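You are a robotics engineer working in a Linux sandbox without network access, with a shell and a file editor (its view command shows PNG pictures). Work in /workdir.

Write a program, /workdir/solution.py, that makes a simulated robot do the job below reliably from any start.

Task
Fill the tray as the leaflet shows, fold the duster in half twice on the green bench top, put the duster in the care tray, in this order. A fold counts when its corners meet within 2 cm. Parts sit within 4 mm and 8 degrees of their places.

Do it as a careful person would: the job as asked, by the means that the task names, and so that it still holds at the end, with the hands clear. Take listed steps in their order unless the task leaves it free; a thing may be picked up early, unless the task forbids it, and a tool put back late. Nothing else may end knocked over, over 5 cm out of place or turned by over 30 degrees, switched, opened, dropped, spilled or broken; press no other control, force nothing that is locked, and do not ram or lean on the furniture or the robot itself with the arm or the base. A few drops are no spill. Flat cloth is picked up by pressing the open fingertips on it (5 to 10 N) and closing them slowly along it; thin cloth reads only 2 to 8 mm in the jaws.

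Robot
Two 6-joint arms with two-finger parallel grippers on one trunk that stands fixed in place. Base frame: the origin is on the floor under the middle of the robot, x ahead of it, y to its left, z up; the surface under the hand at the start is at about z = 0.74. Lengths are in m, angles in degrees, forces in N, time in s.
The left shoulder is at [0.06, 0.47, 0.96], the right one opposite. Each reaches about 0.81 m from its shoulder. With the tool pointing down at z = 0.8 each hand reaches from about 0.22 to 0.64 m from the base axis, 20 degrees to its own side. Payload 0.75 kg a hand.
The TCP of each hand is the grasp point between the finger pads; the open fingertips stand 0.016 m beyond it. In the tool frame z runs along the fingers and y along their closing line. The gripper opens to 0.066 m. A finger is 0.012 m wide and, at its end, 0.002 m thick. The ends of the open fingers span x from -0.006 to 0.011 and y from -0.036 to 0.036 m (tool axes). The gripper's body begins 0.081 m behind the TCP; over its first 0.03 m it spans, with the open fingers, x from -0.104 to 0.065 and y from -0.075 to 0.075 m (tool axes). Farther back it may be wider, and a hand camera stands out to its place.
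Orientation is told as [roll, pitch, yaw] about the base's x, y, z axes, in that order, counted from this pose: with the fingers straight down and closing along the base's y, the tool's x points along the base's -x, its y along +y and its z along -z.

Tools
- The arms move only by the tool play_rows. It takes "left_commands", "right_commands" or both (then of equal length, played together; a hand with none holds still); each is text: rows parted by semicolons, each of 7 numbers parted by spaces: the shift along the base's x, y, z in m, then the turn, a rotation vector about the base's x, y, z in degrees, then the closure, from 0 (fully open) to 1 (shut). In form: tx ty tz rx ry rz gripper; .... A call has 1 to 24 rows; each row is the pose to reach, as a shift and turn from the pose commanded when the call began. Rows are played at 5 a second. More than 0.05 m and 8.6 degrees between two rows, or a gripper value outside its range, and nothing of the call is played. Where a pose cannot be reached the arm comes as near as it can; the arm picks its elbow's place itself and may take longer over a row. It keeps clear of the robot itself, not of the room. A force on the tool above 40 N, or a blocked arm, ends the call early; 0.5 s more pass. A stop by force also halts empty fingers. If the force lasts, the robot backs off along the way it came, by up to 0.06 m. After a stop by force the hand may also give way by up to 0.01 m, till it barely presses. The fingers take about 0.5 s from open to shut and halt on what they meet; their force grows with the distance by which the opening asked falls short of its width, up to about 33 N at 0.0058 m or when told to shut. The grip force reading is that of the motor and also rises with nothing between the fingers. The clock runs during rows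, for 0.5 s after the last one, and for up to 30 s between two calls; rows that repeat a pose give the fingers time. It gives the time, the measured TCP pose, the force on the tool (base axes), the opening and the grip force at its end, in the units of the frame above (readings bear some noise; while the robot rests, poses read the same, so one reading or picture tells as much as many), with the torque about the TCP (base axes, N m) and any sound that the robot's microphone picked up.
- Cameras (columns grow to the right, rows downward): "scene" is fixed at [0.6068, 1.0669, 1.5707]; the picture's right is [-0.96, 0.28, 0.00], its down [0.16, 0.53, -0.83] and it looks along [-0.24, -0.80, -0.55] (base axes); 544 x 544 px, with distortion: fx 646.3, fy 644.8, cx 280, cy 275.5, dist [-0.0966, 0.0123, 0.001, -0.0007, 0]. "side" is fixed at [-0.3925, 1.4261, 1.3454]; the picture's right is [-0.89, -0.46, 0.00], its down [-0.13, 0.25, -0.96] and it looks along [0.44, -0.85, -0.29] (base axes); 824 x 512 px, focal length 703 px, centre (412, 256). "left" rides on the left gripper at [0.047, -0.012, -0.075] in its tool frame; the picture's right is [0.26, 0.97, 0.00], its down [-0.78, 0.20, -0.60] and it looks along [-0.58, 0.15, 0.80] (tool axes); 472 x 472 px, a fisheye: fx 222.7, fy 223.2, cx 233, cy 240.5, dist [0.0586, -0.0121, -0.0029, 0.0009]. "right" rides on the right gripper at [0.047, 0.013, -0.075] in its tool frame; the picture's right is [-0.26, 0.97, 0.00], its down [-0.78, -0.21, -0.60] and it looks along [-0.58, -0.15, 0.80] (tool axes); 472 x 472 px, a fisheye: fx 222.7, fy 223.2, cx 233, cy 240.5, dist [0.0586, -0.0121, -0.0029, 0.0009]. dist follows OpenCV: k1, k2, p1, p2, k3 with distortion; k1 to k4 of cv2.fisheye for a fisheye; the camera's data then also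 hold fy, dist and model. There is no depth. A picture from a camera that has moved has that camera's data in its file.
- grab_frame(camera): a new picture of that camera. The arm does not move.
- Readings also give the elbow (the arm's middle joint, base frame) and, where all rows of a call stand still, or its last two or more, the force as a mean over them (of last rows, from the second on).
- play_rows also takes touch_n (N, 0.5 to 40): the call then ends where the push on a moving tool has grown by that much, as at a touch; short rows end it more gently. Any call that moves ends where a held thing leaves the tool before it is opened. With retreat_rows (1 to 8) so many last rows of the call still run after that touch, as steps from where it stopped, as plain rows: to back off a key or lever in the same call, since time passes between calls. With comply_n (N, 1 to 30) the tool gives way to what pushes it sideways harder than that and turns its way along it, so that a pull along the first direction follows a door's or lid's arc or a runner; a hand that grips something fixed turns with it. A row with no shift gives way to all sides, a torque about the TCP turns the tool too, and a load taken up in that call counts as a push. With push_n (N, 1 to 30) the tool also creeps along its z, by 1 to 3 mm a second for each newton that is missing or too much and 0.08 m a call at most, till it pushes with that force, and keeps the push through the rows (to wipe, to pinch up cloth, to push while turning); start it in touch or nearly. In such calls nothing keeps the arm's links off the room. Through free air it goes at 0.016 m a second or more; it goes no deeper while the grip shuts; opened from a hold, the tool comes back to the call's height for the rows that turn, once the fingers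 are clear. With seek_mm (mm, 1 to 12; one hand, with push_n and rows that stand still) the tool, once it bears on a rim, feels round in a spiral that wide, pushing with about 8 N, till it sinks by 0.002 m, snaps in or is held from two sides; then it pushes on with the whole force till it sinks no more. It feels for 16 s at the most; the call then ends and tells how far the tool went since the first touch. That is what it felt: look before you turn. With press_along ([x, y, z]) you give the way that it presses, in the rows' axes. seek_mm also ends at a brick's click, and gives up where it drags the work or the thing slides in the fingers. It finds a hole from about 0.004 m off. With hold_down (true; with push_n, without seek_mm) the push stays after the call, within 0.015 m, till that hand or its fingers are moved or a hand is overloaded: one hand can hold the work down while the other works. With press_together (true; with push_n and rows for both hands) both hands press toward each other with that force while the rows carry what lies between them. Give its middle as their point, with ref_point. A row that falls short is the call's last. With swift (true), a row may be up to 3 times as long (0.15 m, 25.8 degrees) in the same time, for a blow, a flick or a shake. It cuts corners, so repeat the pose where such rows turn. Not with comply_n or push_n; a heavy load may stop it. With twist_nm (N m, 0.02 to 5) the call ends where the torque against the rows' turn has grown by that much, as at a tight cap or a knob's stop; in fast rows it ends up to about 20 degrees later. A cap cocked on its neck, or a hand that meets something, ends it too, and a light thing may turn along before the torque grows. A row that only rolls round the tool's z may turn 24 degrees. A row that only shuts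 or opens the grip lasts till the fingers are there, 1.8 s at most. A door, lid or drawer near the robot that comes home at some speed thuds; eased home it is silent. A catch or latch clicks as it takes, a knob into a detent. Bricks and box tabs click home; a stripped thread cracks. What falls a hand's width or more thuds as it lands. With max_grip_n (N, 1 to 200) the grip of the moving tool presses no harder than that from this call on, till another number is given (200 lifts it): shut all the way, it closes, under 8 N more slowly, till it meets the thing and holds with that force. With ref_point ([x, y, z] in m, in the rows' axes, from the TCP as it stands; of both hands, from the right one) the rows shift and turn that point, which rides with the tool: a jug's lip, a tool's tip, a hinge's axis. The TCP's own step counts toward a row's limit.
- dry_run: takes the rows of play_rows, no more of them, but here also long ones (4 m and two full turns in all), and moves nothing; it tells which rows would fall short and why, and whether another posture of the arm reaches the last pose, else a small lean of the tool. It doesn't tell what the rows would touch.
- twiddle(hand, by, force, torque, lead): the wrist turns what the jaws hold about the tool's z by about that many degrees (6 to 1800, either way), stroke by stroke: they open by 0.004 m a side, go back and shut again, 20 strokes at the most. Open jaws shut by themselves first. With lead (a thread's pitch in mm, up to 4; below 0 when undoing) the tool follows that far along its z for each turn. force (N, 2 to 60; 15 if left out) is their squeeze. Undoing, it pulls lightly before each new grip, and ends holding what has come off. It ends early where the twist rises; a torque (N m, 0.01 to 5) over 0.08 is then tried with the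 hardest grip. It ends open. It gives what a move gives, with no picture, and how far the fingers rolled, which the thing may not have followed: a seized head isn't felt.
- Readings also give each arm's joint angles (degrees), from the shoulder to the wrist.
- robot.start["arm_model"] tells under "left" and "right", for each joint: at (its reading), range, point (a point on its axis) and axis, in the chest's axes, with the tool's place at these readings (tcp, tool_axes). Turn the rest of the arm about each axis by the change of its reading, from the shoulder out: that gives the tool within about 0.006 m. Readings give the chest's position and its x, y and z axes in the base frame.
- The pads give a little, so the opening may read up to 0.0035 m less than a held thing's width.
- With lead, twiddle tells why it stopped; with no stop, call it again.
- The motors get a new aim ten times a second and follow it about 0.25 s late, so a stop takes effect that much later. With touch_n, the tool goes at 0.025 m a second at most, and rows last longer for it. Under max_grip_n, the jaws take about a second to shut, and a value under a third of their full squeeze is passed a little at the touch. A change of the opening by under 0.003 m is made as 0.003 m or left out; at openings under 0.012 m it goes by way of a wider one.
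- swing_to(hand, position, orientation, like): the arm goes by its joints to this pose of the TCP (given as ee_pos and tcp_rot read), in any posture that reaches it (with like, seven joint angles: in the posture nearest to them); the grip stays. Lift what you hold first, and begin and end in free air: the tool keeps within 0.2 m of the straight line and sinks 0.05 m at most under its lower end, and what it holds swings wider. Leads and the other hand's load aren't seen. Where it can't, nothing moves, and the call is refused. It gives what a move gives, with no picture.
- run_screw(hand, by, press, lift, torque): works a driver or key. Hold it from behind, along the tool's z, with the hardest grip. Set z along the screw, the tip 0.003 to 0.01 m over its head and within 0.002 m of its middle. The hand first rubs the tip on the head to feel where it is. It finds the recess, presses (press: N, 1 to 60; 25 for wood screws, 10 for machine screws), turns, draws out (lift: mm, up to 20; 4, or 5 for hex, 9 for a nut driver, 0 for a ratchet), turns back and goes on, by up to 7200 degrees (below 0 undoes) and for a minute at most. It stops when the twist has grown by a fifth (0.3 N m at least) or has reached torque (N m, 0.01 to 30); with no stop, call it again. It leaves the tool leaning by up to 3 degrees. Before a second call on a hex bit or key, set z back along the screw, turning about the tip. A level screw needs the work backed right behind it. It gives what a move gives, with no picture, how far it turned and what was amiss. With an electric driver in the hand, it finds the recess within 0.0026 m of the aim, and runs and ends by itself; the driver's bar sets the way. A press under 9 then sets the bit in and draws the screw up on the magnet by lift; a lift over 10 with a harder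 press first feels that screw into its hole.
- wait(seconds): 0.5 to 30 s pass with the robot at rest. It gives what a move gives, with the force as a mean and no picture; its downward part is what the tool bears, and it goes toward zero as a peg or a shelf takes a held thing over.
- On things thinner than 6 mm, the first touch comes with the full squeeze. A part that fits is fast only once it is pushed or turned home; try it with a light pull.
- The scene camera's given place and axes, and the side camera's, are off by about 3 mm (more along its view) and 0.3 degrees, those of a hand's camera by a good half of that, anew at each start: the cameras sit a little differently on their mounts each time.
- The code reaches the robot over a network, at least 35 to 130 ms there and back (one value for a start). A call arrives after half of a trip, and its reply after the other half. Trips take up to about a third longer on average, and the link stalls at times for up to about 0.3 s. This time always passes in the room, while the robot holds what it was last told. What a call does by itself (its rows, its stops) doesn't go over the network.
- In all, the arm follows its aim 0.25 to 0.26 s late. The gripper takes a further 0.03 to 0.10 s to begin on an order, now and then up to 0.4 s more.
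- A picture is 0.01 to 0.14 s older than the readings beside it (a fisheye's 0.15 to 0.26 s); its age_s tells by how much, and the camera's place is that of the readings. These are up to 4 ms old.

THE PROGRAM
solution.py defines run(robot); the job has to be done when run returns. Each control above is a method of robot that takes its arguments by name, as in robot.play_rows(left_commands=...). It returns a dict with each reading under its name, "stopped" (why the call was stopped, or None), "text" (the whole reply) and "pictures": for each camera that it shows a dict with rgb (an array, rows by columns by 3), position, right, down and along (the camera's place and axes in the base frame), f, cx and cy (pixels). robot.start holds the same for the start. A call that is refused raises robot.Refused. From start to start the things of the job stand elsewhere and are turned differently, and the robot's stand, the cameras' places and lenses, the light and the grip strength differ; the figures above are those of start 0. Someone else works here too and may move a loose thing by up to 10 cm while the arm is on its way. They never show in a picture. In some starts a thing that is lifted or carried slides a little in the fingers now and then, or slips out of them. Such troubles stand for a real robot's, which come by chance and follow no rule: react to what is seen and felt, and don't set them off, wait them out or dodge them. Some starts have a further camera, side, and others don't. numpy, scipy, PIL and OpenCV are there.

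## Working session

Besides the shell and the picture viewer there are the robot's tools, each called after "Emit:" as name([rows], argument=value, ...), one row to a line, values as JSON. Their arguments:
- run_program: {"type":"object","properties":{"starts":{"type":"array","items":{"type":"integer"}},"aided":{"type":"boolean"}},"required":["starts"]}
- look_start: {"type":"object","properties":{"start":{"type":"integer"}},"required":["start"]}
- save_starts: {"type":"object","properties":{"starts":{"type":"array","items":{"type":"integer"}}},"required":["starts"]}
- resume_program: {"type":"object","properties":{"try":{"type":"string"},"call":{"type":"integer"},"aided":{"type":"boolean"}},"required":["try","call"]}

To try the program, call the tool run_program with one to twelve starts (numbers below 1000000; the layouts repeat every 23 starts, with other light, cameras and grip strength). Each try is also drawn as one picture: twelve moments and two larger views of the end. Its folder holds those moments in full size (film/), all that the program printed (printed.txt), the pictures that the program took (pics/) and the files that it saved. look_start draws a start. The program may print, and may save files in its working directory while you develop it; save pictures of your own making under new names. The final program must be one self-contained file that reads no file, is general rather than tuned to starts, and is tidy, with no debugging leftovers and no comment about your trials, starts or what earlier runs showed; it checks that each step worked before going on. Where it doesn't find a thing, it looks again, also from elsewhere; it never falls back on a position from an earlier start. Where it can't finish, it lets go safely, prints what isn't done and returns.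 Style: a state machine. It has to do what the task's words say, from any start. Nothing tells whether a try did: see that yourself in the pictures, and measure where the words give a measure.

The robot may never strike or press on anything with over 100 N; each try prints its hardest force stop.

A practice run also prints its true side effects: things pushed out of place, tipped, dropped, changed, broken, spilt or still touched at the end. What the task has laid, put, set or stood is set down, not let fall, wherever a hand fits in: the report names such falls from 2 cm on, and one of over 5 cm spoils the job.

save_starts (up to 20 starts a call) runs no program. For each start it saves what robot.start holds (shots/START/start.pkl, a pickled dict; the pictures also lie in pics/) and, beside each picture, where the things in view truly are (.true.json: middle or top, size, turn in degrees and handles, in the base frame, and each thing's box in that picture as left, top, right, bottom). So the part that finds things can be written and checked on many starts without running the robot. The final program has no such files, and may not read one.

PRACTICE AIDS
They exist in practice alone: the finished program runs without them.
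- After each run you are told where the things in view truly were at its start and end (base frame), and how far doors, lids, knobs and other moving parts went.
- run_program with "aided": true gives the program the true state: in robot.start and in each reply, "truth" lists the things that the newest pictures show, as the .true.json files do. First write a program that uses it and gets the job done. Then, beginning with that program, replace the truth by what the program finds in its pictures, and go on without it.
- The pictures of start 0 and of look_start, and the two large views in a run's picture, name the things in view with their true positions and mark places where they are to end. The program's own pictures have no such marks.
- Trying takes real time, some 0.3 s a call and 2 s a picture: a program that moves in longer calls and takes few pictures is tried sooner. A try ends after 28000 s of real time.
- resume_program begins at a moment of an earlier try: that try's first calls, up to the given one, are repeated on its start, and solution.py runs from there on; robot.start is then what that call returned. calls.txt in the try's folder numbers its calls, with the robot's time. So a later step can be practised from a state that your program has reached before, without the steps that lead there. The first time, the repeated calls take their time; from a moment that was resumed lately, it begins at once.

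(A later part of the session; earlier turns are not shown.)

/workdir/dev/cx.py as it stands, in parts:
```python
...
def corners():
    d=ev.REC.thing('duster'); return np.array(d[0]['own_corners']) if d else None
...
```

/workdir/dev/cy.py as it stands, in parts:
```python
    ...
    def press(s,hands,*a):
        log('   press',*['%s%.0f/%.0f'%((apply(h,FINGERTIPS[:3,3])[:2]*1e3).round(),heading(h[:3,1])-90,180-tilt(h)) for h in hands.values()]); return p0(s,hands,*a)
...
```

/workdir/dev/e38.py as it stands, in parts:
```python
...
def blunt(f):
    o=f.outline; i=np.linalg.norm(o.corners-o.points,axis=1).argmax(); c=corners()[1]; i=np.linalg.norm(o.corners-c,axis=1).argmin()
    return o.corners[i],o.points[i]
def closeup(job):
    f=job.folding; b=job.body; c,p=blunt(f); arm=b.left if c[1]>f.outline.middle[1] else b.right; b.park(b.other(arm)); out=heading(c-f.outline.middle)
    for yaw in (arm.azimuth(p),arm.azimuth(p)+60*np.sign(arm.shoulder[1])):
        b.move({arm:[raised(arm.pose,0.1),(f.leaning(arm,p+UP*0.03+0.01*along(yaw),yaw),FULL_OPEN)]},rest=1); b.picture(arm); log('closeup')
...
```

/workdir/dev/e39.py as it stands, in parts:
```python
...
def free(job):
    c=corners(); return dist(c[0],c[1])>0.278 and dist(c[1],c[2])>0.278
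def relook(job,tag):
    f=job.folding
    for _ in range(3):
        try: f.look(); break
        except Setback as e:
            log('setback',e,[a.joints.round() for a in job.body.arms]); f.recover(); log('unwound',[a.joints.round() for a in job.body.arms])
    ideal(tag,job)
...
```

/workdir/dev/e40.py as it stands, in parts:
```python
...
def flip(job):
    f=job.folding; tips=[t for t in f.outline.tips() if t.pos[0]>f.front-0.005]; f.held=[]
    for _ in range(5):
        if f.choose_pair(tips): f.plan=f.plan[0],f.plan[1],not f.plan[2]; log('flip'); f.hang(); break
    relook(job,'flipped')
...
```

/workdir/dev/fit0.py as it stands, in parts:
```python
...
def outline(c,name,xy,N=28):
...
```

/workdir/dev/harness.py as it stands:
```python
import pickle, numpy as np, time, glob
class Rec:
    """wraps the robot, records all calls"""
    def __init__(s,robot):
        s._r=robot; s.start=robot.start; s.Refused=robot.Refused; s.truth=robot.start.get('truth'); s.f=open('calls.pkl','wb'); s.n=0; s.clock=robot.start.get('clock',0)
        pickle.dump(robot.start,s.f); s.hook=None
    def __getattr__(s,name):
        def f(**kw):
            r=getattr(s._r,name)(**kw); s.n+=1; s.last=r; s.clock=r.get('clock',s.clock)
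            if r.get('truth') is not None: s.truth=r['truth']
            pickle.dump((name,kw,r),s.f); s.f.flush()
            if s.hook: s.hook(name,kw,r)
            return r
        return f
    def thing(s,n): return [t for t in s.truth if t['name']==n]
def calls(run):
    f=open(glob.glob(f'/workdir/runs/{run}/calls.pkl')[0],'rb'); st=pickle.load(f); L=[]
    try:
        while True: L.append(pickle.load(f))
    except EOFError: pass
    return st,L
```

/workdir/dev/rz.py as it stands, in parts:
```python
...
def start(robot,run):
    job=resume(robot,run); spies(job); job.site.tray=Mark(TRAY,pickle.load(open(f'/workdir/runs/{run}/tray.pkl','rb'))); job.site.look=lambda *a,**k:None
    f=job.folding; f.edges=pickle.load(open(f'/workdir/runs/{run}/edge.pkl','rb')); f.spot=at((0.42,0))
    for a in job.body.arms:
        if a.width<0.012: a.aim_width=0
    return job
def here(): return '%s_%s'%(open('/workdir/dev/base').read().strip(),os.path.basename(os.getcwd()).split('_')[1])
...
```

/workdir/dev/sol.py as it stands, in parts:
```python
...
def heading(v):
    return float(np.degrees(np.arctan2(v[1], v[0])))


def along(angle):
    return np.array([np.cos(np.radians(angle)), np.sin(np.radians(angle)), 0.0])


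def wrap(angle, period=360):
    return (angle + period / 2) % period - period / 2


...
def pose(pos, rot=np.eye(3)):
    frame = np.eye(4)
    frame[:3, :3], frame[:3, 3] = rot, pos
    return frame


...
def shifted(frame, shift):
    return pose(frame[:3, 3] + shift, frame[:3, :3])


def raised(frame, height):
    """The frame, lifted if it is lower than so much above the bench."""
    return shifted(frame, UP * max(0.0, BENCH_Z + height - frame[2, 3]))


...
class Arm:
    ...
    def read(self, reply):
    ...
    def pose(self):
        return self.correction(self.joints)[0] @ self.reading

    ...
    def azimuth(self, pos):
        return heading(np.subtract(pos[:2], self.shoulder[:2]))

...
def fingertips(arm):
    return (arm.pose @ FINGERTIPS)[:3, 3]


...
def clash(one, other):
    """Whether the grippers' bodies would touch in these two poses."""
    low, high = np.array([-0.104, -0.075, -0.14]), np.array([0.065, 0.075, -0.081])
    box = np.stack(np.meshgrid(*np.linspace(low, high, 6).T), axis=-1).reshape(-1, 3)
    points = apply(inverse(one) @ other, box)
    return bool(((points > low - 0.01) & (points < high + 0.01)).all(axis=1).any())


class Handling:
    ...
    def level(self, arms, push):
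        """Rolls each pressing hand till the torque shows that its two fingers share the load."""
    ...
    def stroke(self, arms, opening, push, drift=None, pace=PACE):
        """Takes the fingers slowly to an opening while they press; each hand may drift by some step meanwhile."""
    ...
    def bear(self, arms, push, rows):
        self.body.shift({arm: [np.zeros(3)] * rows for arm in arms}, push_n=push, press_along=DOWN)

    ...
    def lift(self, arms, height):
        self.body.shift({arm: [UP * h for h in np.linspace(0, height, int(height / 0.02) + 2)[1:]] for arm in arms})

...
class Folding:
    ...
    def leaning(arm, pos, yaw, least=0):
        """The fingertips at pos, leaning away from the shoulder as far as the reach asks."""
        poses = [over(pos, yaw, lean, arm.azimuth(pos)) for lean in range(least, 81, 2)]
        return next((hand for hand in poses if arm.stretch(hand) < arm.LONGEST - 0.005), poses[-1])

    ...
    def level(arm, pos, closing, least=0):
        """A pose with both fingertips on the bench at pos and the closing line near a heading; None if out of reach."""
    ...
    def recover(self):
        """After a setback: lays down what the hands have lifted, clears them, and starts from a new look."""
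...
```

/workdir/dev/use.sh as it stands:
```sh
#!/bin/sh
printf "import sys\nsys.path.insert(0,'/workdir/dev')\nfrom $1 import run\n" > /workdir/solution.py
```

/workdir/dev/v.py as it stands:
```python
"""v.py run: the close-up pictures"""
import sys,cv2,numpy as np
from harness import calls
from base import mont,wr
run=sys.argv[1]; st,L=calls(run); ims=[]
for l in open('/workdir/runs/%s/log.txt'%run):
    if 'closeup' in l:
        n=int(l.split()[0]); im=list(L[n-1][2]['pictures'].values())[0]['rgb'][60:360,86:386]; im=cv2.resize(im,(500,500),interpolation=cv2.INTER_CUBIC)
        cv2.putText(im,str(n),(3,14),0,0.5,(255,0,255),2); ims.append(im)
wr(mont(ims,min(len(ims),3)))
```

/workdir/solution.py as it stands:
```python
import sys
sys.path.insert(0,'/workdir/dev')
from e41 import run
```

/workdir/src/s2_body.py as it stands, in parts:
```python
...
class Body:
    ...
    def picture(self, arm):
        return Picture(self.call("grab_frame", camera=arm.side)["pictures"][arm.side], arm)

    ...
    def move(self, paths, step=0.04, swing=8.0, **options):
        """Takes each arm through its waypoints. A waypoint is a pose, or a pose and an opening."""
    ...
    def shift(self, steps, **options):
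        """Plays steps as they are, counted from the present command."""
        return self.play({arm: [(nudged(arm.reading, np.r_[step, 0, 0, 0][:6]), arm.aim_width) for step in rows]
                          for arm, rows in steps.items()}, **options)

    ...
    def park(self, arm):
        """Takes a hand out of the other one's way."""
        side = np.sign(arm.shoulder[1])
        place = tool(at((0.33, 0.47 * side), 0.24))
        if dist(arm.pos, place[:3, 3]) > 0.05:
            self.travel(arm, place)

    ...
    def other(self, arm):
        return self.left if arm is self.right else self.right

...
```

```bash
cd /workdir; grep -v "TRUE look\|-> \|press\|come_down" runs/089_start36/log.txt | cut -c1-200; cd dev; python v.py 089_start36
```

```text
3 255    look area 0.88 stray 24 fit 25 sides [265. 291. 237. 251.] diag [348. 388.] front 230 quad [ 228. -121.  494. -172.  518.  122.  256.  143.] GAPS 
4 255   C first 1 off [-21.   3.   1.] sides [245, 239, 248, 260]
4 255    choose_pair most 268 forth
4 255 flip
12 271    stroke 2.5 1.7
14 272   TRUE pinched ('(245 131 741) (477 83 742) (445 -155 741) (227 -118 741)', 0.76, 0.768)
14 272    pinch left 2.5 [478.  78. 748.] right 1.7 [ 453. -155.  752.] GAPS 
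16 277      stop stopped in row 4 (right hand): the force on the tool changed by as much as was asked; the commanded pose now l
17 279      stop stopped in row 2 (right hand): the force on the tool changed by as much as was asked; the commanded pose now l
20 281   TRUE hanging ('(409 120 810) (425 129 1056) (434 -125 1035) (418 -124 820)', 0.09, 1.071)
20 281    stretch span 259 of 268 pull 18.9 widths 2.5 1.7 GAPS 
30 297    look area 0.83 stray 10 fit 49 sides [244. 250. 235. 292.] diag [360. 362.] front 230 quad [ 280. -155.  527. -128.  509.  142.  270.  150.] GAPS 
31 297   C flipped 1 off [-21.  -2.  -2.] sides [245, 225, 245, 204]
34 304 closeup
36 306 closeup
40 315 tips [316.9667  91.4098 750.1874] aim [315.4969  94.8008 740.    ] [  56.   29.  124. -156.    9.  172.]
41 317 tips [295.3692 115.9935 749.797 ] end [277.2159 141.0021 740.    ] [ 2.  -3.3  7.1] [-3.5 -5.1 24.9]
45 321    look area 0.83 stray 9 fit 44 sides [244. 252. 239. 290.] diag [359. 367.] front 230 quad [ 294. -151.  537. -102.  493.  164.  250.  152.] GAPS 
46 321   C wiped [0, 6, 0.016, 0] 1 off [-20. -10.  -2.] sides [249, 225, 243, 204]
49 328 closeup
51 331 closeup
64 351    stroke 2.5
66 352   TRUE pinched ('(479 167 741) (278 111 759) (327 -121 743) (527 -81 741)', 0.75, 0.777)
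66 352    pinch left 2.5 [271. 114. 768.] GAPS 
67 352   TRUE tug ('(479 167 741) (278 111 759) (327 -121 743) (527 -81 741)', 0.75, 0.777)
72 360   TRUE tugged ('(474 192 741) (278 112 757) (348 -102 744) (542 -51 741)', 0.74, 0.773)
72 360 [ 3.7 -2.2 -0.2] 0.0025
77 366    look area 0.83 stray 10 fit 45 sides [244. 251. 236. 287.] diag [359. 362.] front 230 quad [ 301. -142.  539.  -70.  470.  189.  230.  155.] GAPS 
78 366   C tugged 1 off [-8. -5.  5.] sides [248, 213, 246, 204]
81 372 closeup
83 375 closeup
```

View /workdir/dev/a.png

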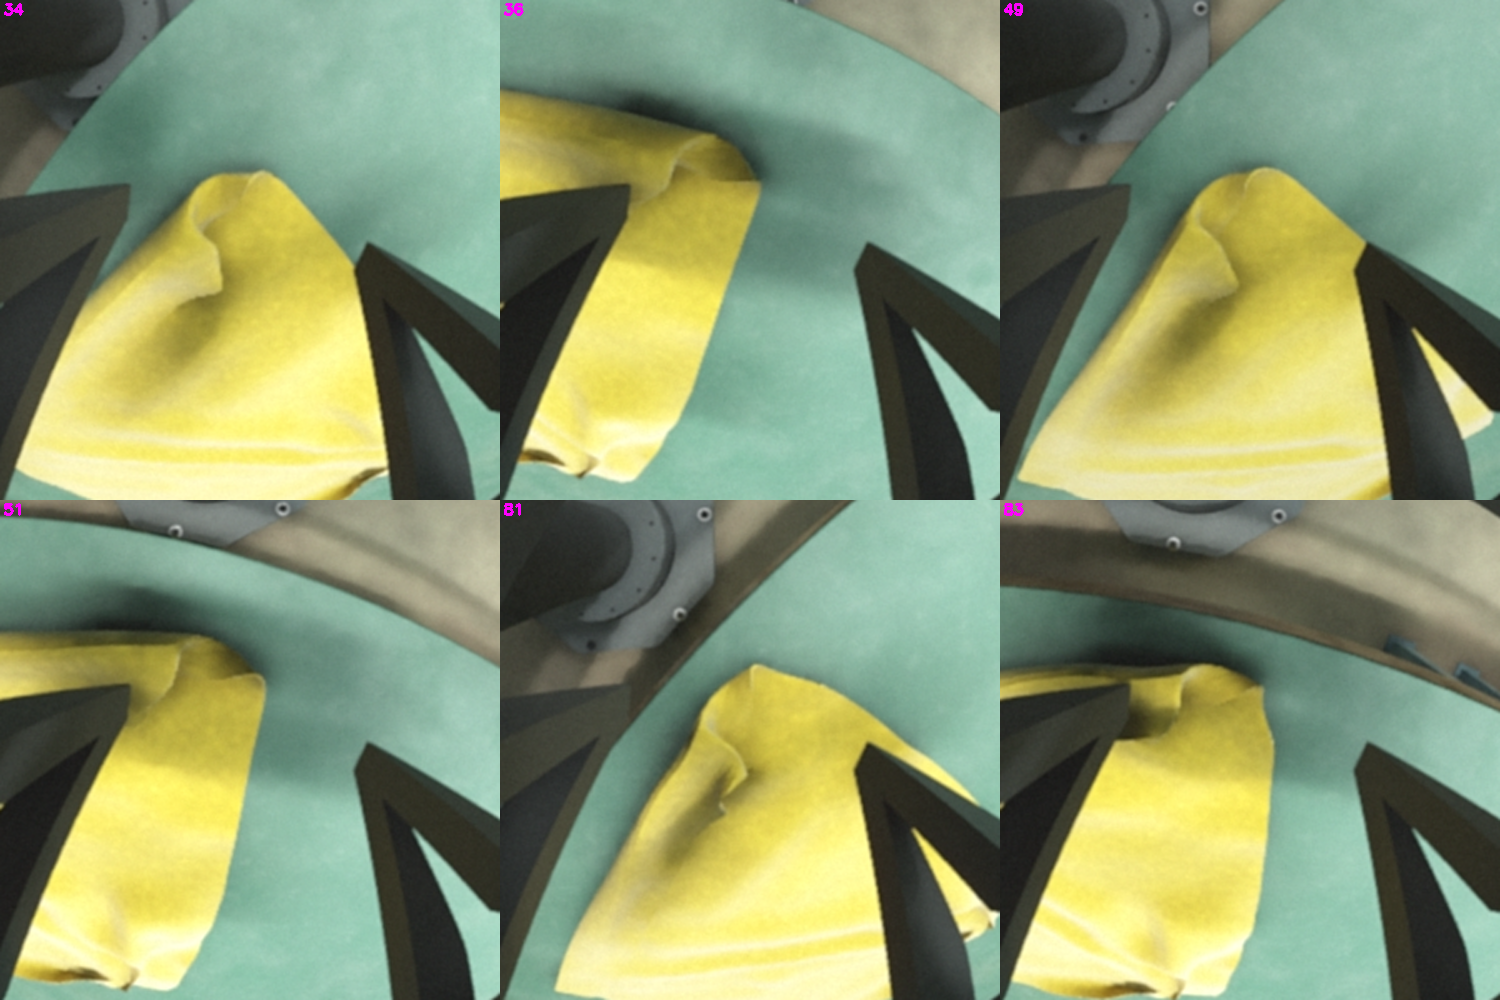

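```bash
cd /workdir; python - <<'E'
import re,glob,numpy as np,collections
R=collections.defaultdict(list)
for d in sorted(glob.glob('runs/0[3-8]*_start*')):
    try: txt=open(d+'/log.txt').read()
    except: continue
    n=int(d.split('start')[1]); best=0; k=0; t0=None; first=None; flat=0; c0=None
    for l in txt.split('\n'):
        if 'TRUE look' in l and '(' in l:
            c=np.array([[int(v) for v in m] for m in re.findall(r'\((-?\d+) (-?\d+) (-?\d+)\)',l)][:4])
            if len(c)<4: continue
            s=[np.linalg.norm(c[i]-c[(i+1)%4]) for i in range(4)]; k+=1
            if c0 is None: c0=min(s),max(s); 
            flat+=min(s)>200
            if min(s)>281 and first is None: first=k
    if c0 and c0[1]<230 and k>=3 and int(open(d+'/log.txt').readline().split()[1])<60: R[n%23].append('%s:s%d %s'%(d[5:8],n,first if first else 'NO/%d/%d'%(k,flat)))
for k in sorted(R): print(k,' | '.join(R[k][-9:]))
E
```

```text
0 049:s0 NO/12/3 | 067:s0 13 | 085:s46 NO/20/10
1 049:s1 NO/12/5 | 067:s1 NO/15/3 | 079:s1 7 | 080:s1 5 | 084:s24 5 | 085:s47 NO/12/4
2 049:s2 NO/13/4 | 079:s2 NO/20/17 | 080:s2 9 | 084:s25 5
3 049:s3 NO/12/3 | 067:s3 NO/15/4 | 084:s26 NO/13/5
4 049:s4 NO/12/3 | 079:s4 NO/11/1 | 080:s4 NO/18/1 | 084:s27 5
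5 049:s5 NO/12/0 | 079:s5 NO/11/7 | 080:s5 5 | 084:s28 5
6 049:s6 NO/10/1 | 079:s6 6 | 080:s6 4 | 084:s29 6
7 049:s7 NO/11/2 | 068:s7 6 | 079:s7 6 | 080:s7 NO/19/9 | 084:s30 12
8 049:s8 NO/8/1 | 067:s8 NO/25/12
9 049:s9 NO/12/2 | 067:s9 NO/15/10 | 084:s32 18
10 049:s10 12 | 067:s10 NO/15/2
11 049:s11 NO/12/0 | 084:s34 15
12 068:s12 5 | 079:s12 5 | 080:s12 7 | 084:s35 6
13 068:s13 3 | 085:s36 NO/21/15
14 068:s14 NO/11/1 | 085:s37 7
15 068:s15 8 | 085:s38 9
16 068:s16 NO/11/3 | 079:s16 NO/10/5 | 080:s16 NO/17/0 | 085:s39 8
17 068:s17 NO/11/1 | 085:s40 13
18 068:s18 5 | 079:s18 7 | 080:s18 14 | 085:s41 NO/19/7
19 068:s19 NO/12/1 | 085:s42 NO/16/9
20 068:s20 NO/12/7 | 079:s20 NO/11/4 | 080:s20 NO/19/6 | 085:s43 6
21 068:s21 NO/13/5 | 079:s21 5 | 080:s21 NO/23/14 | 085:s44 8
22 068:s22 NO/12/1 | 079:s22 5 | 080:s22 9 | 085:s45 4
```

```bash
cd /workdir; cat > dev/e42.py <<'E'
from e40 import *
def part(job,push,turned,back=0.008,start=0.012):
    f=job.folding; b=job.body; h=f.hands; c,p=blunt(f); m=f.outline.middle; out=along(heading(c-m)+turned); t=at(corners()[1])-back*out
    arm=b.left if c[1]>m[1] else b.right; b.park(b.other(arm)); hand=f.level(arm,t,heading(out),10)
    b.go({arm:[raised(arm.pose,0.12),(shifted(hand,UP*0.09),start)]})
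    h.press({arm:hand},start,push); log('closing',heading(arm.pose[:3,1]),heading(out),fingertips(arm)*1e3); dus('pressed',job,'scene')
    h.stroke([arm],FULL_OPEN,push,None,0.004); dus('parted',job,'scene'); log(arm.width,arm.force); b.picture(arm); log('closeup'); h.lift([arm],0.06); relook(job,'opened')
def run(robot):
    job=start(robot,here()); f=job.folding; relook(job,'first')
    for step in [lambda:flip(job),lambda:closeup(job),lambda:part(job,10,30),lambda:part(job,18,30,0.0),lambda:part(job,14,0,-0.004),lambda:part(job,14,-35),lambda:closeup(job)]:
        try: step()
        except (Setback,TypeError) as e: log('failed',e); f.recover(); relook(job,'after')
        if free(job): log('FREE'); break
E
sh dev/use.sh e42
```

```text
(no output)
```

Emit:
resume_program(try="085_start36", call=142, aided=true)

```text
start 36: the program ran to its end; ended at 411 s after 103 calls; force stops 0; side effects: none; picture: runs/090_start36/film.png
truly, at the start (base frame, m): wax tin middle [0.318, 0.249, 0.755], turned -8.0 degrees; oil bottle middle [0.447, 0.267, 0.782], turned -110.0 degrees; cork sanding block middle [0.393, 0.355, 0.757], turned -79.0 degrees; filler stick middle [0.312, 0.167, 0.766], turned -40.0 degrees; filler stick middle [0.337, 0.315, 0.766], turned 32.0 degrees; duster middle [0.56, 0.233, 0.756], its own corners [[0.552, 0.359, 0.742], [0.55, 0.266, 0.741], [0.66, 0.135, 0.741], [0.498, 0.244, 0.741]], 27% lying open; green bench top top [0.608, -0.05, 0.74], turned -90.0 degrees; care tray top [0.391, -0.375, 0.744], turned -90.0 degrees; care tray middle [0.428, -0.375, 0.755], turned -90.0 degrees
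truly, at the end (base frame, m): oil bottle middle [0.297, 0.742, 0.782], turned -81.0 degrees; filler stick middle [0.399, 0.742, 0.766], turned 11.0 degrees; filler stick middle [0.35, 0.742, 0.766], turned 62.0 degrees; duster middle [0.352, 0.027, 0.745], its own corners [[0.484, 0.143, 0.741], [0.274, 0.131, 0.743], [0.264, -0.091, 0.749], [0.475, -0.107, 0.741]], 65% lying open; green bench top top [0.608, -0.05, 0.74], turned -90.0 degrees; care tray top [0.391, -0.375, 0.744], turned -90.0 degrees; care tray middle [0.428, -0.375, 0.755], turned -90.0 degrees
```

```bash
cd /workdir; grep -v "TRUE look\|-> \|press \|come_down\|stop " runs/090_start36/log.txt | cut -c1-170 | tail -n +10; cd dev; python v.py 090_start36
```

```text
32 303    look area 0.77 stray 14 fit 79 sides [204. 259. 231. 284.] diag [332. 362.] front 230 quad [ 264. -110.  473. -116.  487.  156.  241.  193.] GAPS 
33 303   C flipped 1 off [-29. -20.  -6.] sides [253, 236, 233, 209]
36 309 closeup
38 312 closeup
43 323 closing -22.390571971267313 157.75052665915308 [256.873  150.4752 746.1113]
44 323   TRUE pressed ('(486 145 741) (250 152 741) (264 -78 751) (471 -108 741)', 0.71, 0.76)
46 327   TRUE parted ('(487 145 741) (274 142 742) (259 -79 749) (471 -108 741)', 0.66, 0.762)
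46 327 0.0655 [-1.1  0.8 10.4]
47 327 closeup
51 332    look area 0.73 stray 9 fit 74 sides [209. 256. 219. 277.] diag [334. 349.] front 230 quad [ 259. -110.  473. -116.  489.  154.  262.  183.] GAPS 
52 332   C opened 1 off [-13. -23.  -6.] sides [253, 223, 229, 212]
58 344 closing -25.39721444932917 154.78209284797668 [265.1669 145.8354 745.9138]
59 344   TRUE pressed ('(487 144 741) (266 147 740) (260 -79 750) (471 -108 741)', 0.67, 0.76)
61 348   TRUE parted ('(487 144 741) (288 133 740) (260 -80 749) (471 -108 741)', 0.64, 0.763)
61 348 0.0655 [-2.2  2.4 19.7]
62 348 closeup
66 354    look area 0.72 stray 12 fit 72 sides [211. 255. 206. 275.] diag [335. 340.] front 230 quad [ 257. -110.  473. -117.  488.  156.  267.  176.] GAPS 
67 354   C opened 1 off [  1. -24.  -8.] sides [253, 210, 229, 213]
73 367 closing -55.01261193105661 124.66486660307962 [274.5823 148.7398 745.8307]
74 367   TRUE pressed ('(487 144 741) (277 145 740) (260 -80 750) (471 -108 741)', 0.66, 0.76)
76 371   TRUE parted ('(486 144 741) (293 122 740) (260 -80 749) (471 -108 741)', 0.63, 0.768)
76 371 0.0657 [-1.6  2.2 13.6]
77 371 closeup
81 376    look area 0.71 stray 15 fit 72 sides [210. 256. 200. 273.] diag [335. 334.] front 230 quad [ 257. -111.  473. -116.  488.  156.  266.  171.] GAPS 
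82 376   C opened 1 off [  3. -27.  -7.] sides [253, 208, 226, 213]
89 392 closing 90.12427403698938 90.57839994133572 [279.8889 134.1174 745.4837]
90 392   TRUE pressed ('(487 144 741) (280 143 741) (260 -80 749) (471 -108 741)', 0.66, 0.76)
92 396   TRUE parted ('(484 143 741) (279 117 743) (264 -91 748) (475 -107 741)', 0.63, 0.763)
92 396 0.0655 [ 0.2  1.9 14.6]
93 396 closeup
97 401    look area 0.70 stray 10 fit 72 sides [209. 254. 205. 272.] diag [337. 333.] front 230 quad [ 262. -121.  478. -115.  484.  158.  266.  158.] GAPS 
98 401   C opened 1 off [  1. -28.  -6.] sides [250, 210, 222, 212]
101 408 closeup
103 410 closeup
```

View /workdir/dev/a.png

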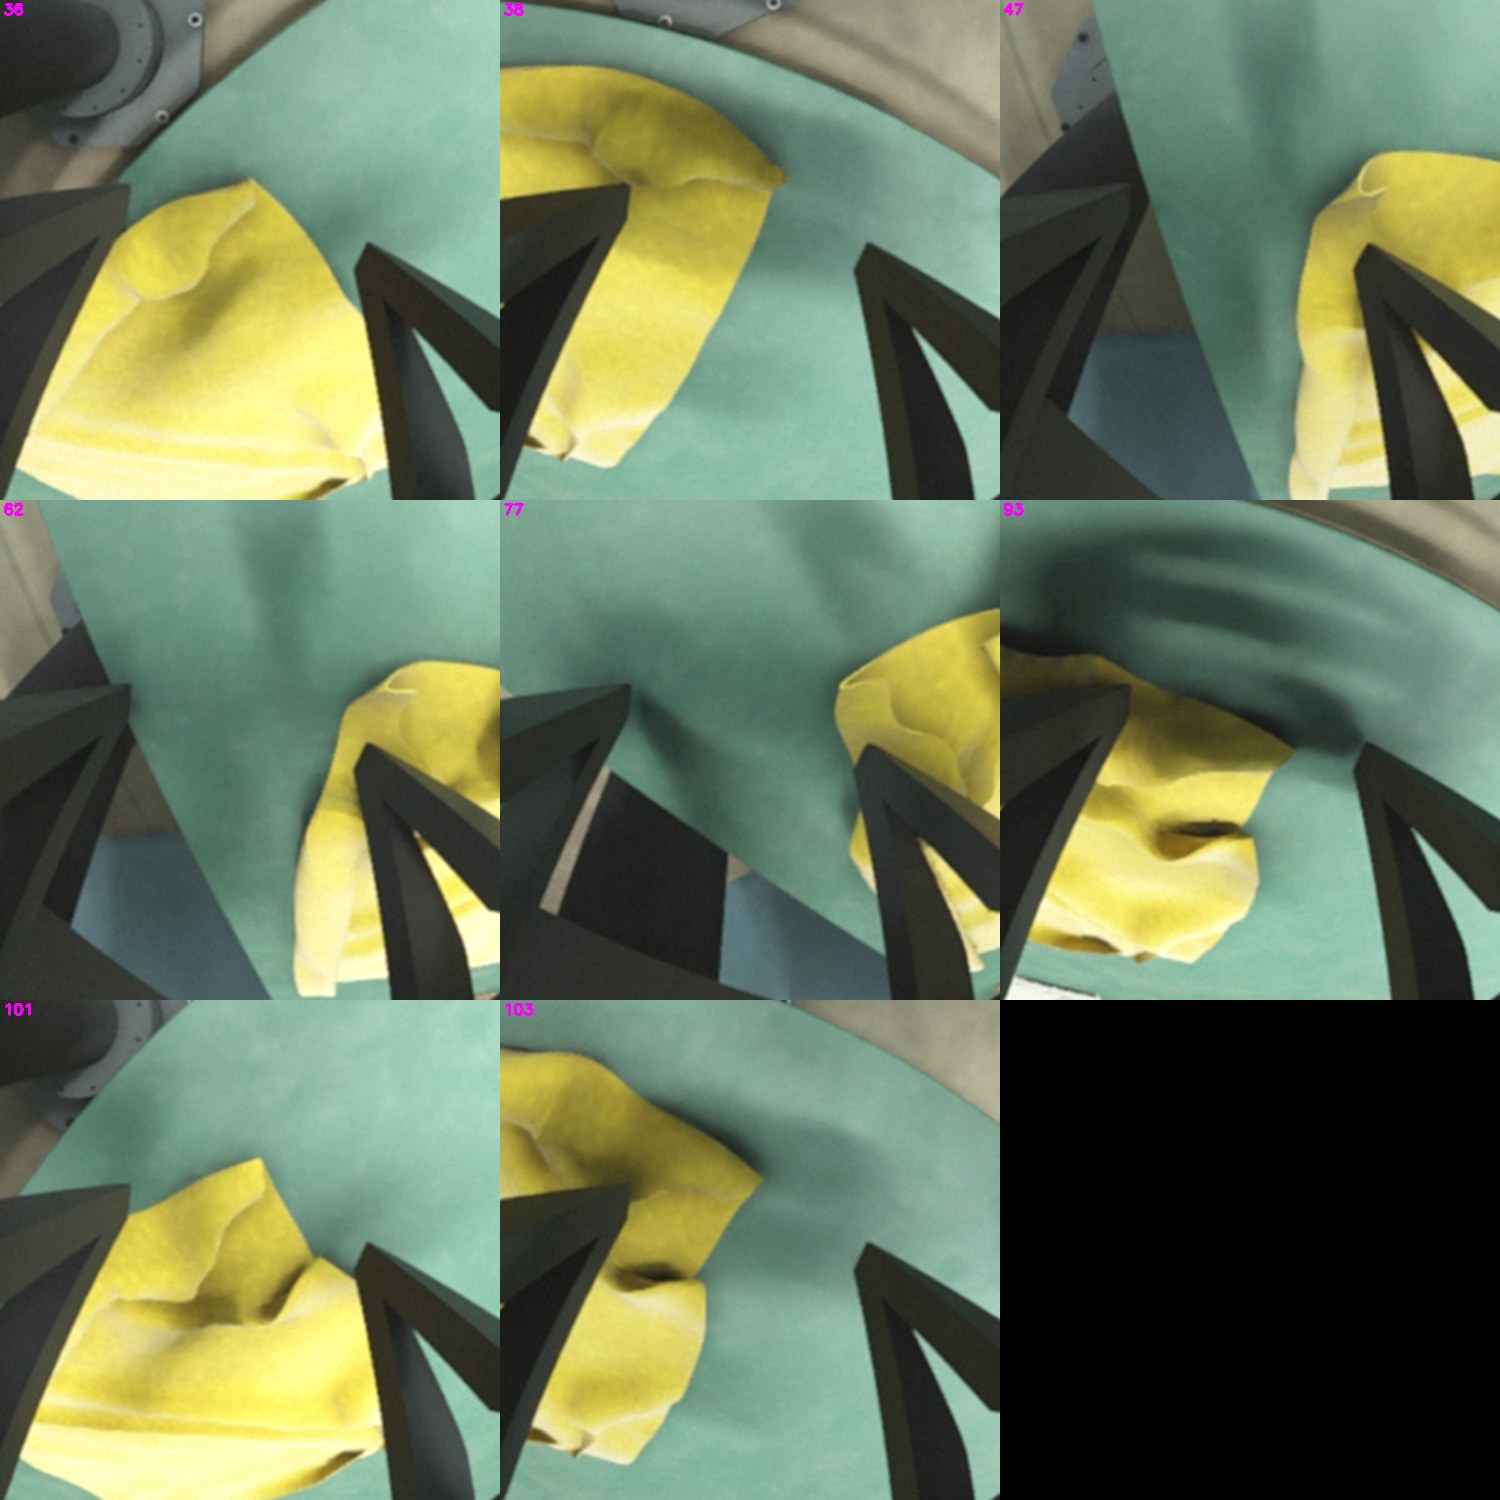

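```bash
cd /workdir; for r in 068_start13 085_start36 068_start18 080_start18 085_start41; do echo == $r; grep "TRUE\| press\|-> \|stretch" runs/$r/log.txt | cut -c1-150 | head -13; done; cd dev;  H=0.19 python t43.py 085s36:60 085s36:85 085s36:112 085s41:60 085s41:87 085s41:119 085s41:148 085s46:65 2>&1 | tail -3
```

```text
== 068_start13
59 106   TRUE look ('(552 359 742) (550 266 741) (660 135 741) (498 244 741)', 0.27, 0.786)
61 113    press [569. 331.]17/0
72 129   TRUE pinched ('(551 349 746) (542 266 741) (660 135 741) (491 240 741)', 0.28, 0.783)
82 148   TRUE look ('(379 255 741) (482 -11 741) (299 -42 741) (347 80 740)', 0.43, 0.782)
83 153    press [395. 222.]40/0 [470.  14.]10/22
93 174   TRUE pinched ('(392 233 744) (469 11 741) (299 -42 741) (344 81 740)', 0.38, 0.781)
100 185   TRUE hanging ('(308 111 1041) (311 -113 1049) (303 -162 832) (271 109 813)', 0.16, 1.084)
100 185    stretch span 216 of 320 pull -1.8 widths 2.0 1.9 GAPS 
108 201   TRUE look ('(547 138 741) (542 -146 741) (248 -146 741) (265 146 741)', 0.97, 0.748)
111 204    press [407. 130.]-91/15 [ 398. -136.]90/15
122 227   TRUE pinched ('(516 141 741) (521 -145 741) (278 -151 741) (289 143 741)', 0.8, 0.778)
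125 231   TRUE hanging ('(323 144 784) (327 -139 792) (328 -149 787) (321 142 786)', 0.11, 0.93)
125 231    stretch span 269 of 264 pull 3.3 widths 2.0 2.2 GAPS 21:11 30:3
== 085_start36
61 104   TRUE look ('(552 359 742) (550 266 741) (660 135 741) (498 244 741)', 0.27, 0.786)
63 111    press [569. 331.]16/0
76 129   TRUE pinched ('(541 351 758) (538 266 741) (660 134 741) (492 240 741)', 0.27, 0.783)
86 148   TRUE look ('(388 196 741) (372 -32 764) (322 -73 741) (345 83 741)', 0.37, 0.782)
87 152    press [356. 195.]-41/0 [366. -67.]-33/0
98 169   TRUE pinched ('(370 183 767) (408 -25 755) (335 -86 741) (344 99 741)', 0.37, 0.792)
105 180   TRUE hanging ('(310 137 1058) (310 13 874) (305 -168 1016) (263 -9 911)', 0.19, 1.083)
105 180    stretch span 290 of 320 pull 2.1 widths 1.9 1.7 GAPS 31:64
113 196   TRUE look ('(551 192 741) (442 29 743) (504 -174 741) (378 24 741)', 0.38, 0.769)
114 198    press [533. 167.]-64/0 [409.  34.]-239/28
126 224   TRUE pinched ('(527 185 741) (442 28 743) (515 -170 741) (392 31 741)', 0.36, 0.77)
133 236   TRUE hanging ('(410 98 1027) (424 113 836) (402 -130 807) (407 -87 1029)', 0.12, 1.058)
133 236    stretch span 181 of 320 pull -4.5 widths 2.3 1.9 GAPS 
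== 068_start18
59 101   TRUE look ('(494 418 744) (522 317 741) (634 192 741) (489 293 784)', 0.2, 0.805)
61 109    press [586. 175.]4/10
73 128   TRUE pinched ('(495 415 745) (524 317 741) (626 178 741) (522 296 783)', 0.19, 0.79)
83 147   TRUE look ('(441 -30 741) (344 104 741) (355 181 763) (362 75 774)', 0.33, 0.782)
84 151    press [392. 235.]36/0 [438.   2.]-7/16
99 178   TRUE pinched ('(438 -21 741) (344 100 741) (374 200 774) (363 79 769)', 0.32, 0.781)
103 185   TRUE hanging ('(317 -128 1069) (286 15 883) (261 201 1068) (281 38 1081)', 0.19, 1.101)
103 185    stretch span 319 of 320 pull 12.8 widths 1.5 1.9 GAPS 
112 203   TRUE look ('(505 -102 741) (335 53 741) (481 304 741) (410 142 743)', 0.56, 0.762)
113 205    press [476. 274.]-37/0 [366.  72.]-248/22
127 232   TRUE pinched ('(504 -99 741) (349 59 741) (458 281 741) (404 146 750)', 0.52, 0.769)
130 237   TRUE hanging ('(411 -119 825) (424 -71 1059) (431 147 1052) (472 158 823)', 0.13, 1.084)
130 237    stretch span 211 of 213 pull 8.5 widths 1.9 1.6 GAPS 
== 080_start18
61 104   TRUE look ('(494 418 744) (522 317 741) (634 192 741) (489 293 784)', 0.2, 0.805)
63 111    press [586. 175.]3/10
76 143   TRUE pinched ('(495 419 745) (522 320 741) (611 190 753) (531 310 777)', 0.19, 0.787)
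86 162   TRUE look ('(330 15 741) (394 107 743) (375 186 749) (303 91 741)', 0.3, 0.772)
87 165    press [357. 248.]-85/0 [416.  49.]-249/28
104 198   TRUE pinched ('(344 22 741) (395 107 742) (363 194 777) (300 103 741)', 0.25, 0.794)
111 209   TRUE hanging ('(307 -102 1000) (307 51 868) (291 106 1082) (284 30 988)', 0.12, 1.089)
111 209    stretch span 238 of 320 pull 2.0 widths 2.7 2.0 GAPS 
119 224   TRUE look ('(428 -71 741) (292 70 741) (495 83 743) (417 20 742)', 0.56, 0.768)
120 226    press [523. 150.]-115/0 [430. -87.]30/0
137 260   TRUE pinched ('(421 -96 741) (303 53 741) (475 87 764) (415 18 742)', 0.48, 0.778)
144 271   TRUE hanging ('(278 -119 1014) (295 9 930) (282 100 1097) (276 20 1030)', 0.16, 1.11)
144 271    stretch span 273 of 320 pull -0.6 widths 2.3 1.9 GAPS 
== 085_start41
61 101   TRUE look ('(494 418 744) (522 317 741) (634 192 741) (489 293 784)', 0.2, 0.805)
63 108    press [584. 175.]4/8
78 129   TRUE pinched ('(497 413 745) (524 316 741) (627 177 741) (520 290 780)', 0.19, 0.79)
88 148   TRUE look ('(468 -33 741) (362 95 741) (294 288 741) (339 76 771)', 0.38, 0.788)
89 150    press [308. 259.]2/0 [460.  -2.]-3/18
107 183   TRUE pinched ('(471 -18 741) (364 104 741) (293 265 747) (330 85 769)', 0.37, 0.782)
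111 190   TRUE hanging ('(320 -123 1062) (318 30 893) (302 203 1053) (295 42 908)', 0.13, 1.099)
111 190    stretch span 322 of 320 pull 6.5 widths 1.9 1.9 GAPS 31:30
120 206   TRUE look ('(534 -145 749) (416 66 742) (554 263 741) (373 82 747)', 0.46, 0.758)
121 209    press [542. 234.]-41/0 [405.  90.]-259/34
132 229   TRUE pinched ('(533 -138 743) (420 66 740) (532 247 741) (395 81 741)', 0.43, 0.768)
139 240   TRUE hanging ('(421 -127 800) (405 -72 1002) (413 143 1041) (405 -57 1027)', 0.14, 1.068)
139 240    stretch span 181 of 320 pull -1.3 widths 10.1 2.6 GAPS 31:28
```

View /workdir/dev/a.png

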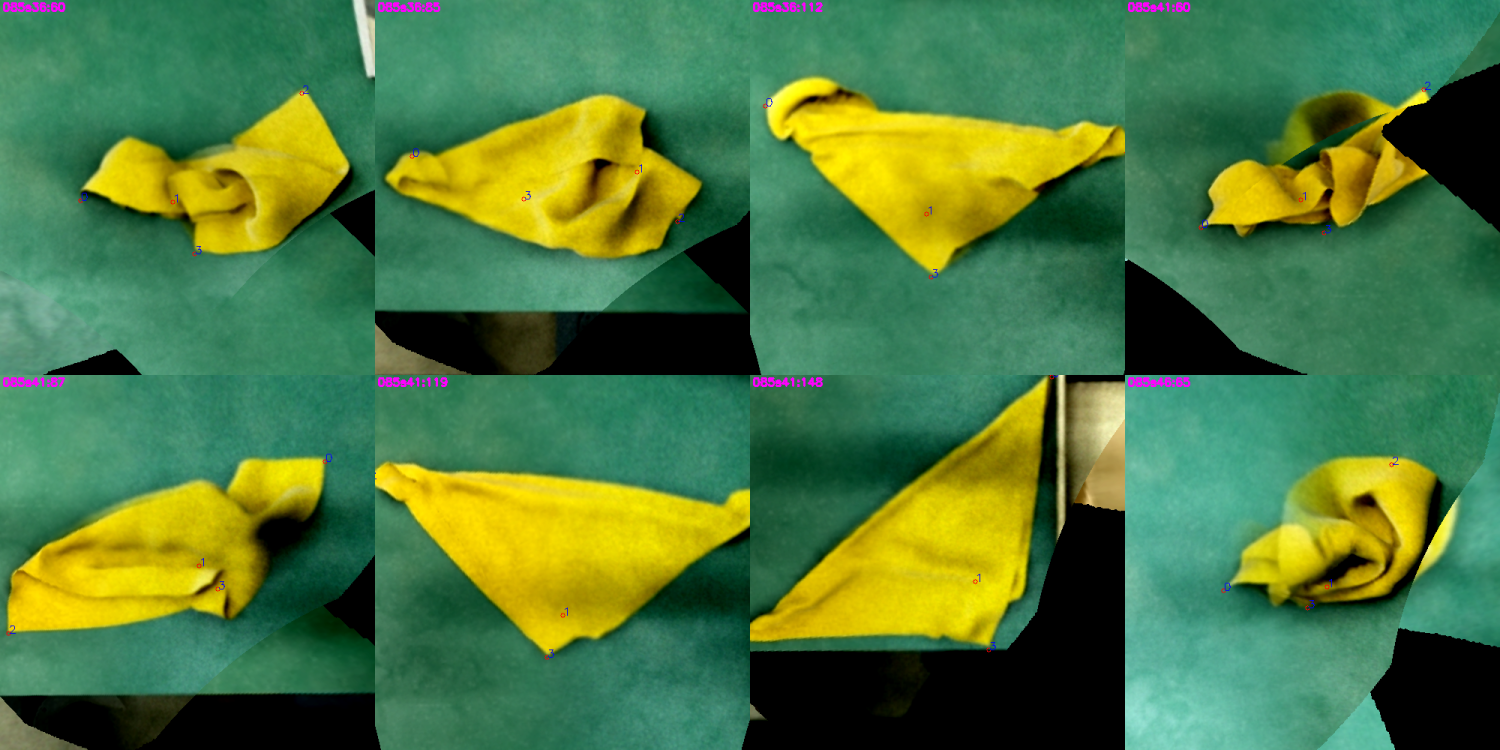

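```bash
cd /workdir; cat > dev/e43.py <<'E'
from e40 import *
def wipe(job,push,turned,opening=0.004):
    f=job.folding; b=job.body; h=f.hands; c,p=blunt(f); m=f.outline.middle; out=along(heading(c-m)+turned); t=at(corners()[1]); s=t-0.025*out
    arm=b.left if c[1]>m[1] else b.right; other=b.other(arm); pin=s-0.15*along(heading(c-m)+turned/2)
    yaw=arm.azimuth(s)+np.clip(wrap(heading(out)-arm.azimuth(s),180),-30,30)
    for lean in (10,20,30,40):
        hands={arm:f.leaning(arm,s,yaw,lean/4),other:f.leaning(other,pin,other.azimuth(pin),lean)}
        if not clash(*hands.values()): break
    b.move({a:[raised(a.pose,0.1),(shifted(x,UP*0.06),opening if a is arm else 0.016),shifted(x,UP*0.015)] for a,x in hands.items()},rest=1)
    b.shift({a:[(x[:3,3]-a.pos)*q for q in (0.5,1)] for a,x in hands.items()})
    h.bear(hands,push,5)
    b.shift({other:[np.zeros(3)]*8},push_n=28,press_along=DOWN,hold_down=True)
    log('tips',fingertips(arm)*1e3,'aim',s*1e3,arm.joints.round()); dus('pressed',job,'scene')
    for _ in range(2):
        log(b.shift({arm:np.outer(np.r_[np.linspace(0,1,10)[1:],1],out*0.05)},push_n=push,press_along=DOWN),'tips',fingertips(arm)*1e3,arm.force,other.force); dus('wiping',job,'scene')
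    h.lift(hands,0.06); relook(job,'wiped %s'%[push,opening,turned])
def run(robot):
    job=start(robot,here()); f=job.folding; relook(job,'first')
    def flip2():
        f.edges=[x+0.07 for x in f.edges]; flip(job)
    for step in [flip2,lambda:closeup(job),lambda:wipe(job,9,25),lambda:closeup(job),lambda:wipe(job,15,0),lambda:wipe(job,12,-35,0.016),lambda:closeup(job)]:
        try: step()
        except (Setback,TypeError) as e: log('failed',e); f.recover(); relook(job,'after')
        if free(job): log('FREE'); break
E
sh dev/use.sh e43
```

```text
(no output)
```

Emit:
resume_program(try="085_start36", call=142, aided=true)

```text
start 36: the program ran to its end; ended at 363 s after 74 calls; force stops 0; side effects: none; picture: runs/091_start36/film.png
truly, at the start (base frame, m): wax tin middle [0.318, 0.249, 0.755], turned -8.0 degrees; oil bottle middle [0.447, 0.267, 0.782], turned -110.0 degrees; cork sanding block middle [0.393, 0.355, 0.757], turned -79.0 degrees; filler stick middle [0.312, 0.167, 0.766], turned -40.0 degrees; filler stick middle [0.337, 0.315, 0.766], turned 32.0 degrees; duster middle [0.56, 0.233, 0.756], its own corners [[0.552, 0.359, 0.742], [0.55, 0.266, 0.741], [0.66, 0.135, 0.741], [0.498, 0.244, 0.741]], 27% lying open; green bench top top [0.608, -0.05, 0.74], turned -90.0 degrees; care tray top [0.391, -0.375, 0.744], turned -90.0 degrees; care tray middle [0.428, -0.375, 0.755], turned -90.0 degrees
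truly, at the end (base frame, m): oil bottle middle [0.297, 0.742, 0.782], turned -81.0 degrees; filler stick middle [0.35, 0.742, 0.766], turned 62.0 degrees; duster middle [0.437, 0.022, 0.744], its own corners [[0.58, 0.127, 0.741], [0.343, 0.135, 0.741], [0.358, -0.106, 0.742], [0.563, -0.123, 0.741]], 74% lying open; green bench top top [0.608, -0.05, 0.74], turned -90.0 degrees; care tray top [0.391, -0.375, 0.744], turned -90.0 degrees; care tray middle [0.428, -0.375, 0.755], turned -90.0 degrees
```

```bash
cd /workdir; grep -v "TRUE look\|-> \|press \|come_down\|stop " runs/091_start36/log.txt | cut -c1-170 | tail -n +10; cd dev; python v.py 091_start36
```

```text
34 311    look area 0.80 stray 10 fit 59 sides [215. 254. 243. 292.] diag [342. 369.] front 300 quad [ 336. -127.  566. -130.  578.  144.  333.  173.] GAPS 
35 311   C flipped 1 off [-32.  -9.  -1.] sides [251, 237, 241, 206]
38 318 closeup
40 320 closeup
40 320 failed 'float' object cannot be interpreted as an integer
47 330    look area 0.80 stray 10 fit 61 sides [216. 254. 243. 292.] diag [342. 369.] front 300 quad [ 339. -127.  566. -131.  579.  144.  333.  174.] GAPS 
48 330   C after 1 off [-32.  -9.  -1.] sides [251, 237, 241, 206]
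51 336 closeup
53 339 closeup
53 339 failed 'float' object cannot be interpreted as an integer
60 348    look area 0.80 stray 10 fit 61 sides [215. 254. 243. 292.] diag [342. 369.] front 300 quad [ 338. -127.  566. -131.  579.  143.  334.  174.] GAPS 
61 348   C after 1 off [-32.  -9.  -1.] sides [251, 237, 241, 206]
61 348 failed 'float' object cannot be interpreted as an integer
68 354    look area 0.80 stray 10 fit 61 sides [215. 254. 243. 292.] diag [342. 369.] front 300 quad [ 339. -127.  566. -131.  579.  143.  334.  173.] GAPS 
69 354   C after 1 off [-32.  -9.  -1.] sides [251, 237, 241, 206]
72 361 closeup
74 363 closeup
```

View /workdir/dev/a.png

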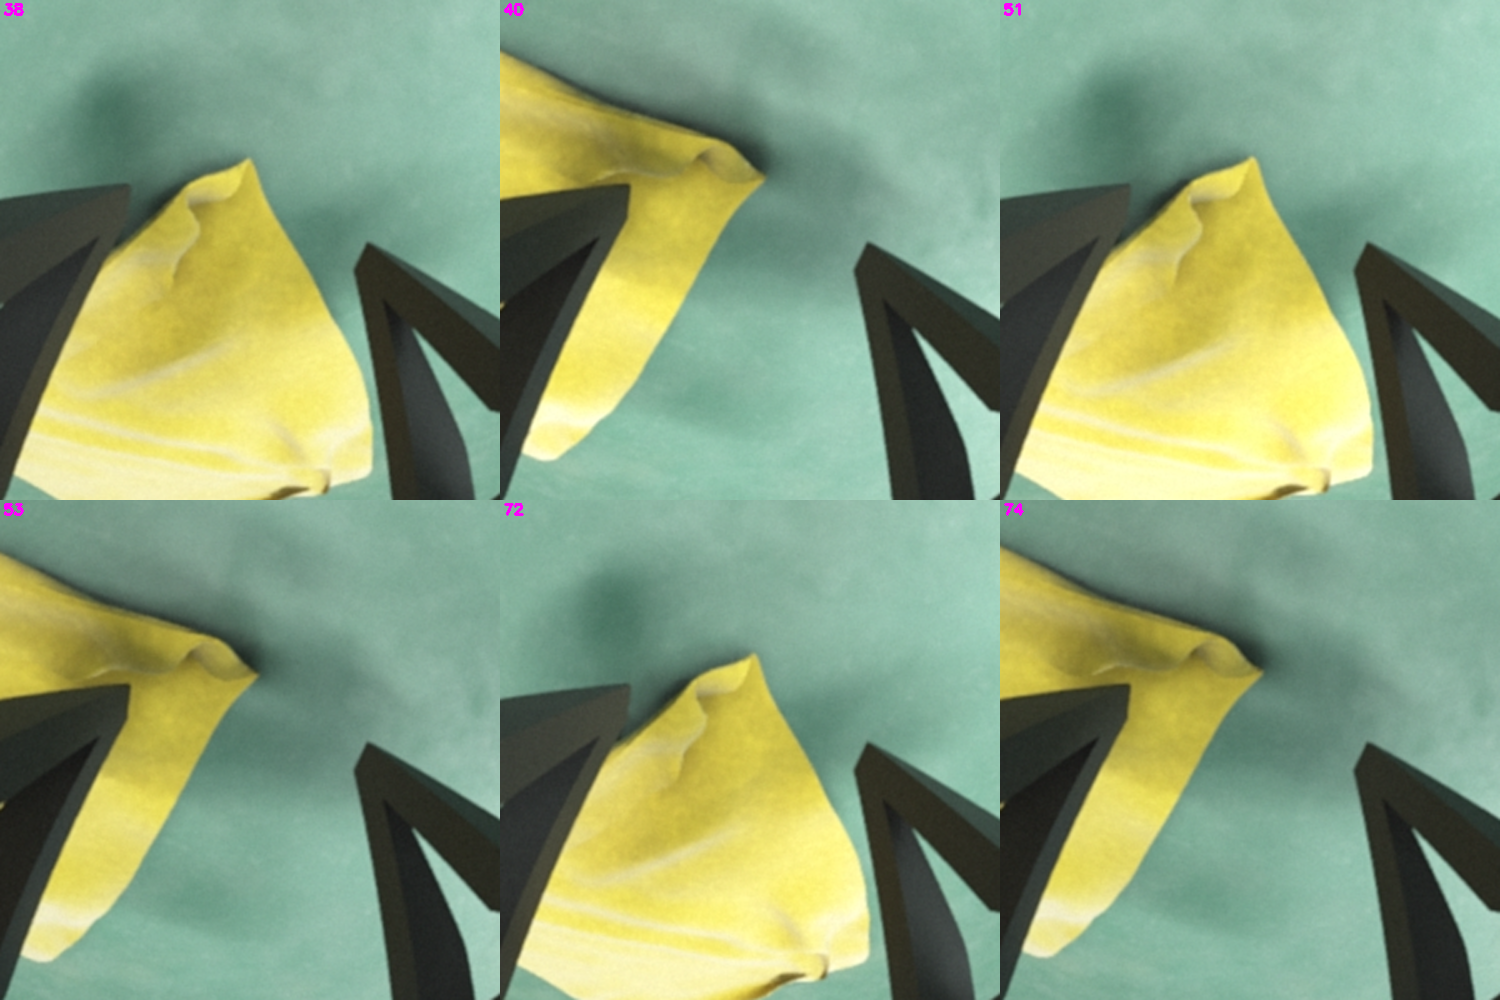

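```bash
cd /workdir; sed -i 's#lean/4#lean//4#; s#t=at(corners()\[1\]); s=t-0.025\*out#t=at(corners()[1]); s=t-0.045*out#; s#out\*0.05)},push_n#out*0.06)},push_n#' dev/e43.py; sed -i 's#\[flip2,lambda:closeup(job),#[flip2,#' dev/e43.py
```

```text
(no output)
```

Emit:
resume_program(try="085_start36", call=142, aided=true)

```text
start 36: the program ran to its end; ended at 379 s after 87 calls; force stops 0; side effects: none; picture: runs/092_start36/film.png
truly, at the start (base frame, m): wax tin middle [0.318, 0.249, 0.755], turned -8.0 degrees; oil bottle middle [0.447, 0.267, 0.782], turned -110.0 degrees; cork sanding block middle [0.393, 0.355, 0.757], turned -79.0 degrees; filler stick middle [0.312, 0.167, 0.766], turned -40.0 degrees; filler stick middle [0.337, 0.315, 0.766], turned 32.0 degrees; duster middle [0.56, 0.233, 0.756], its own corners [[0.552, 0.359, 0.742], [0.55, 0.266, 0.741], [0.66, 0.135, 0.741], [0.498, 0.244, 0.741]], 27% lying open; green bench top top [0.608, -0.05, 0.74], turned -90.0 degrees; care tray top [0.391, -0.375, 0.744], turned -90.0 degrees; care tray middle [0.428, -0.375, 0.755], turned -90.0 degrees
truly, at the end (base frame, m): oil bottle middle [0.297, 0.742, 0.782], turned -81.0 degrees; duster middle [0.411, 0.122, 0.744], its own corners [[0.506, 0.263, 0.741], [0.276, 0.229, 0.741], [0.3, 0.004, 0.741], [0.579, 0.024, 0.741]], 75% lying open; green bench top top [0.608, -0.05, 0.74], turned -90.0 degrees; care tray top [0.391, -0.375, 0.744], turned -90.0 degrees; care tray middle [0.428, -0.375, 0.755], turned -90.0 degrees
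```

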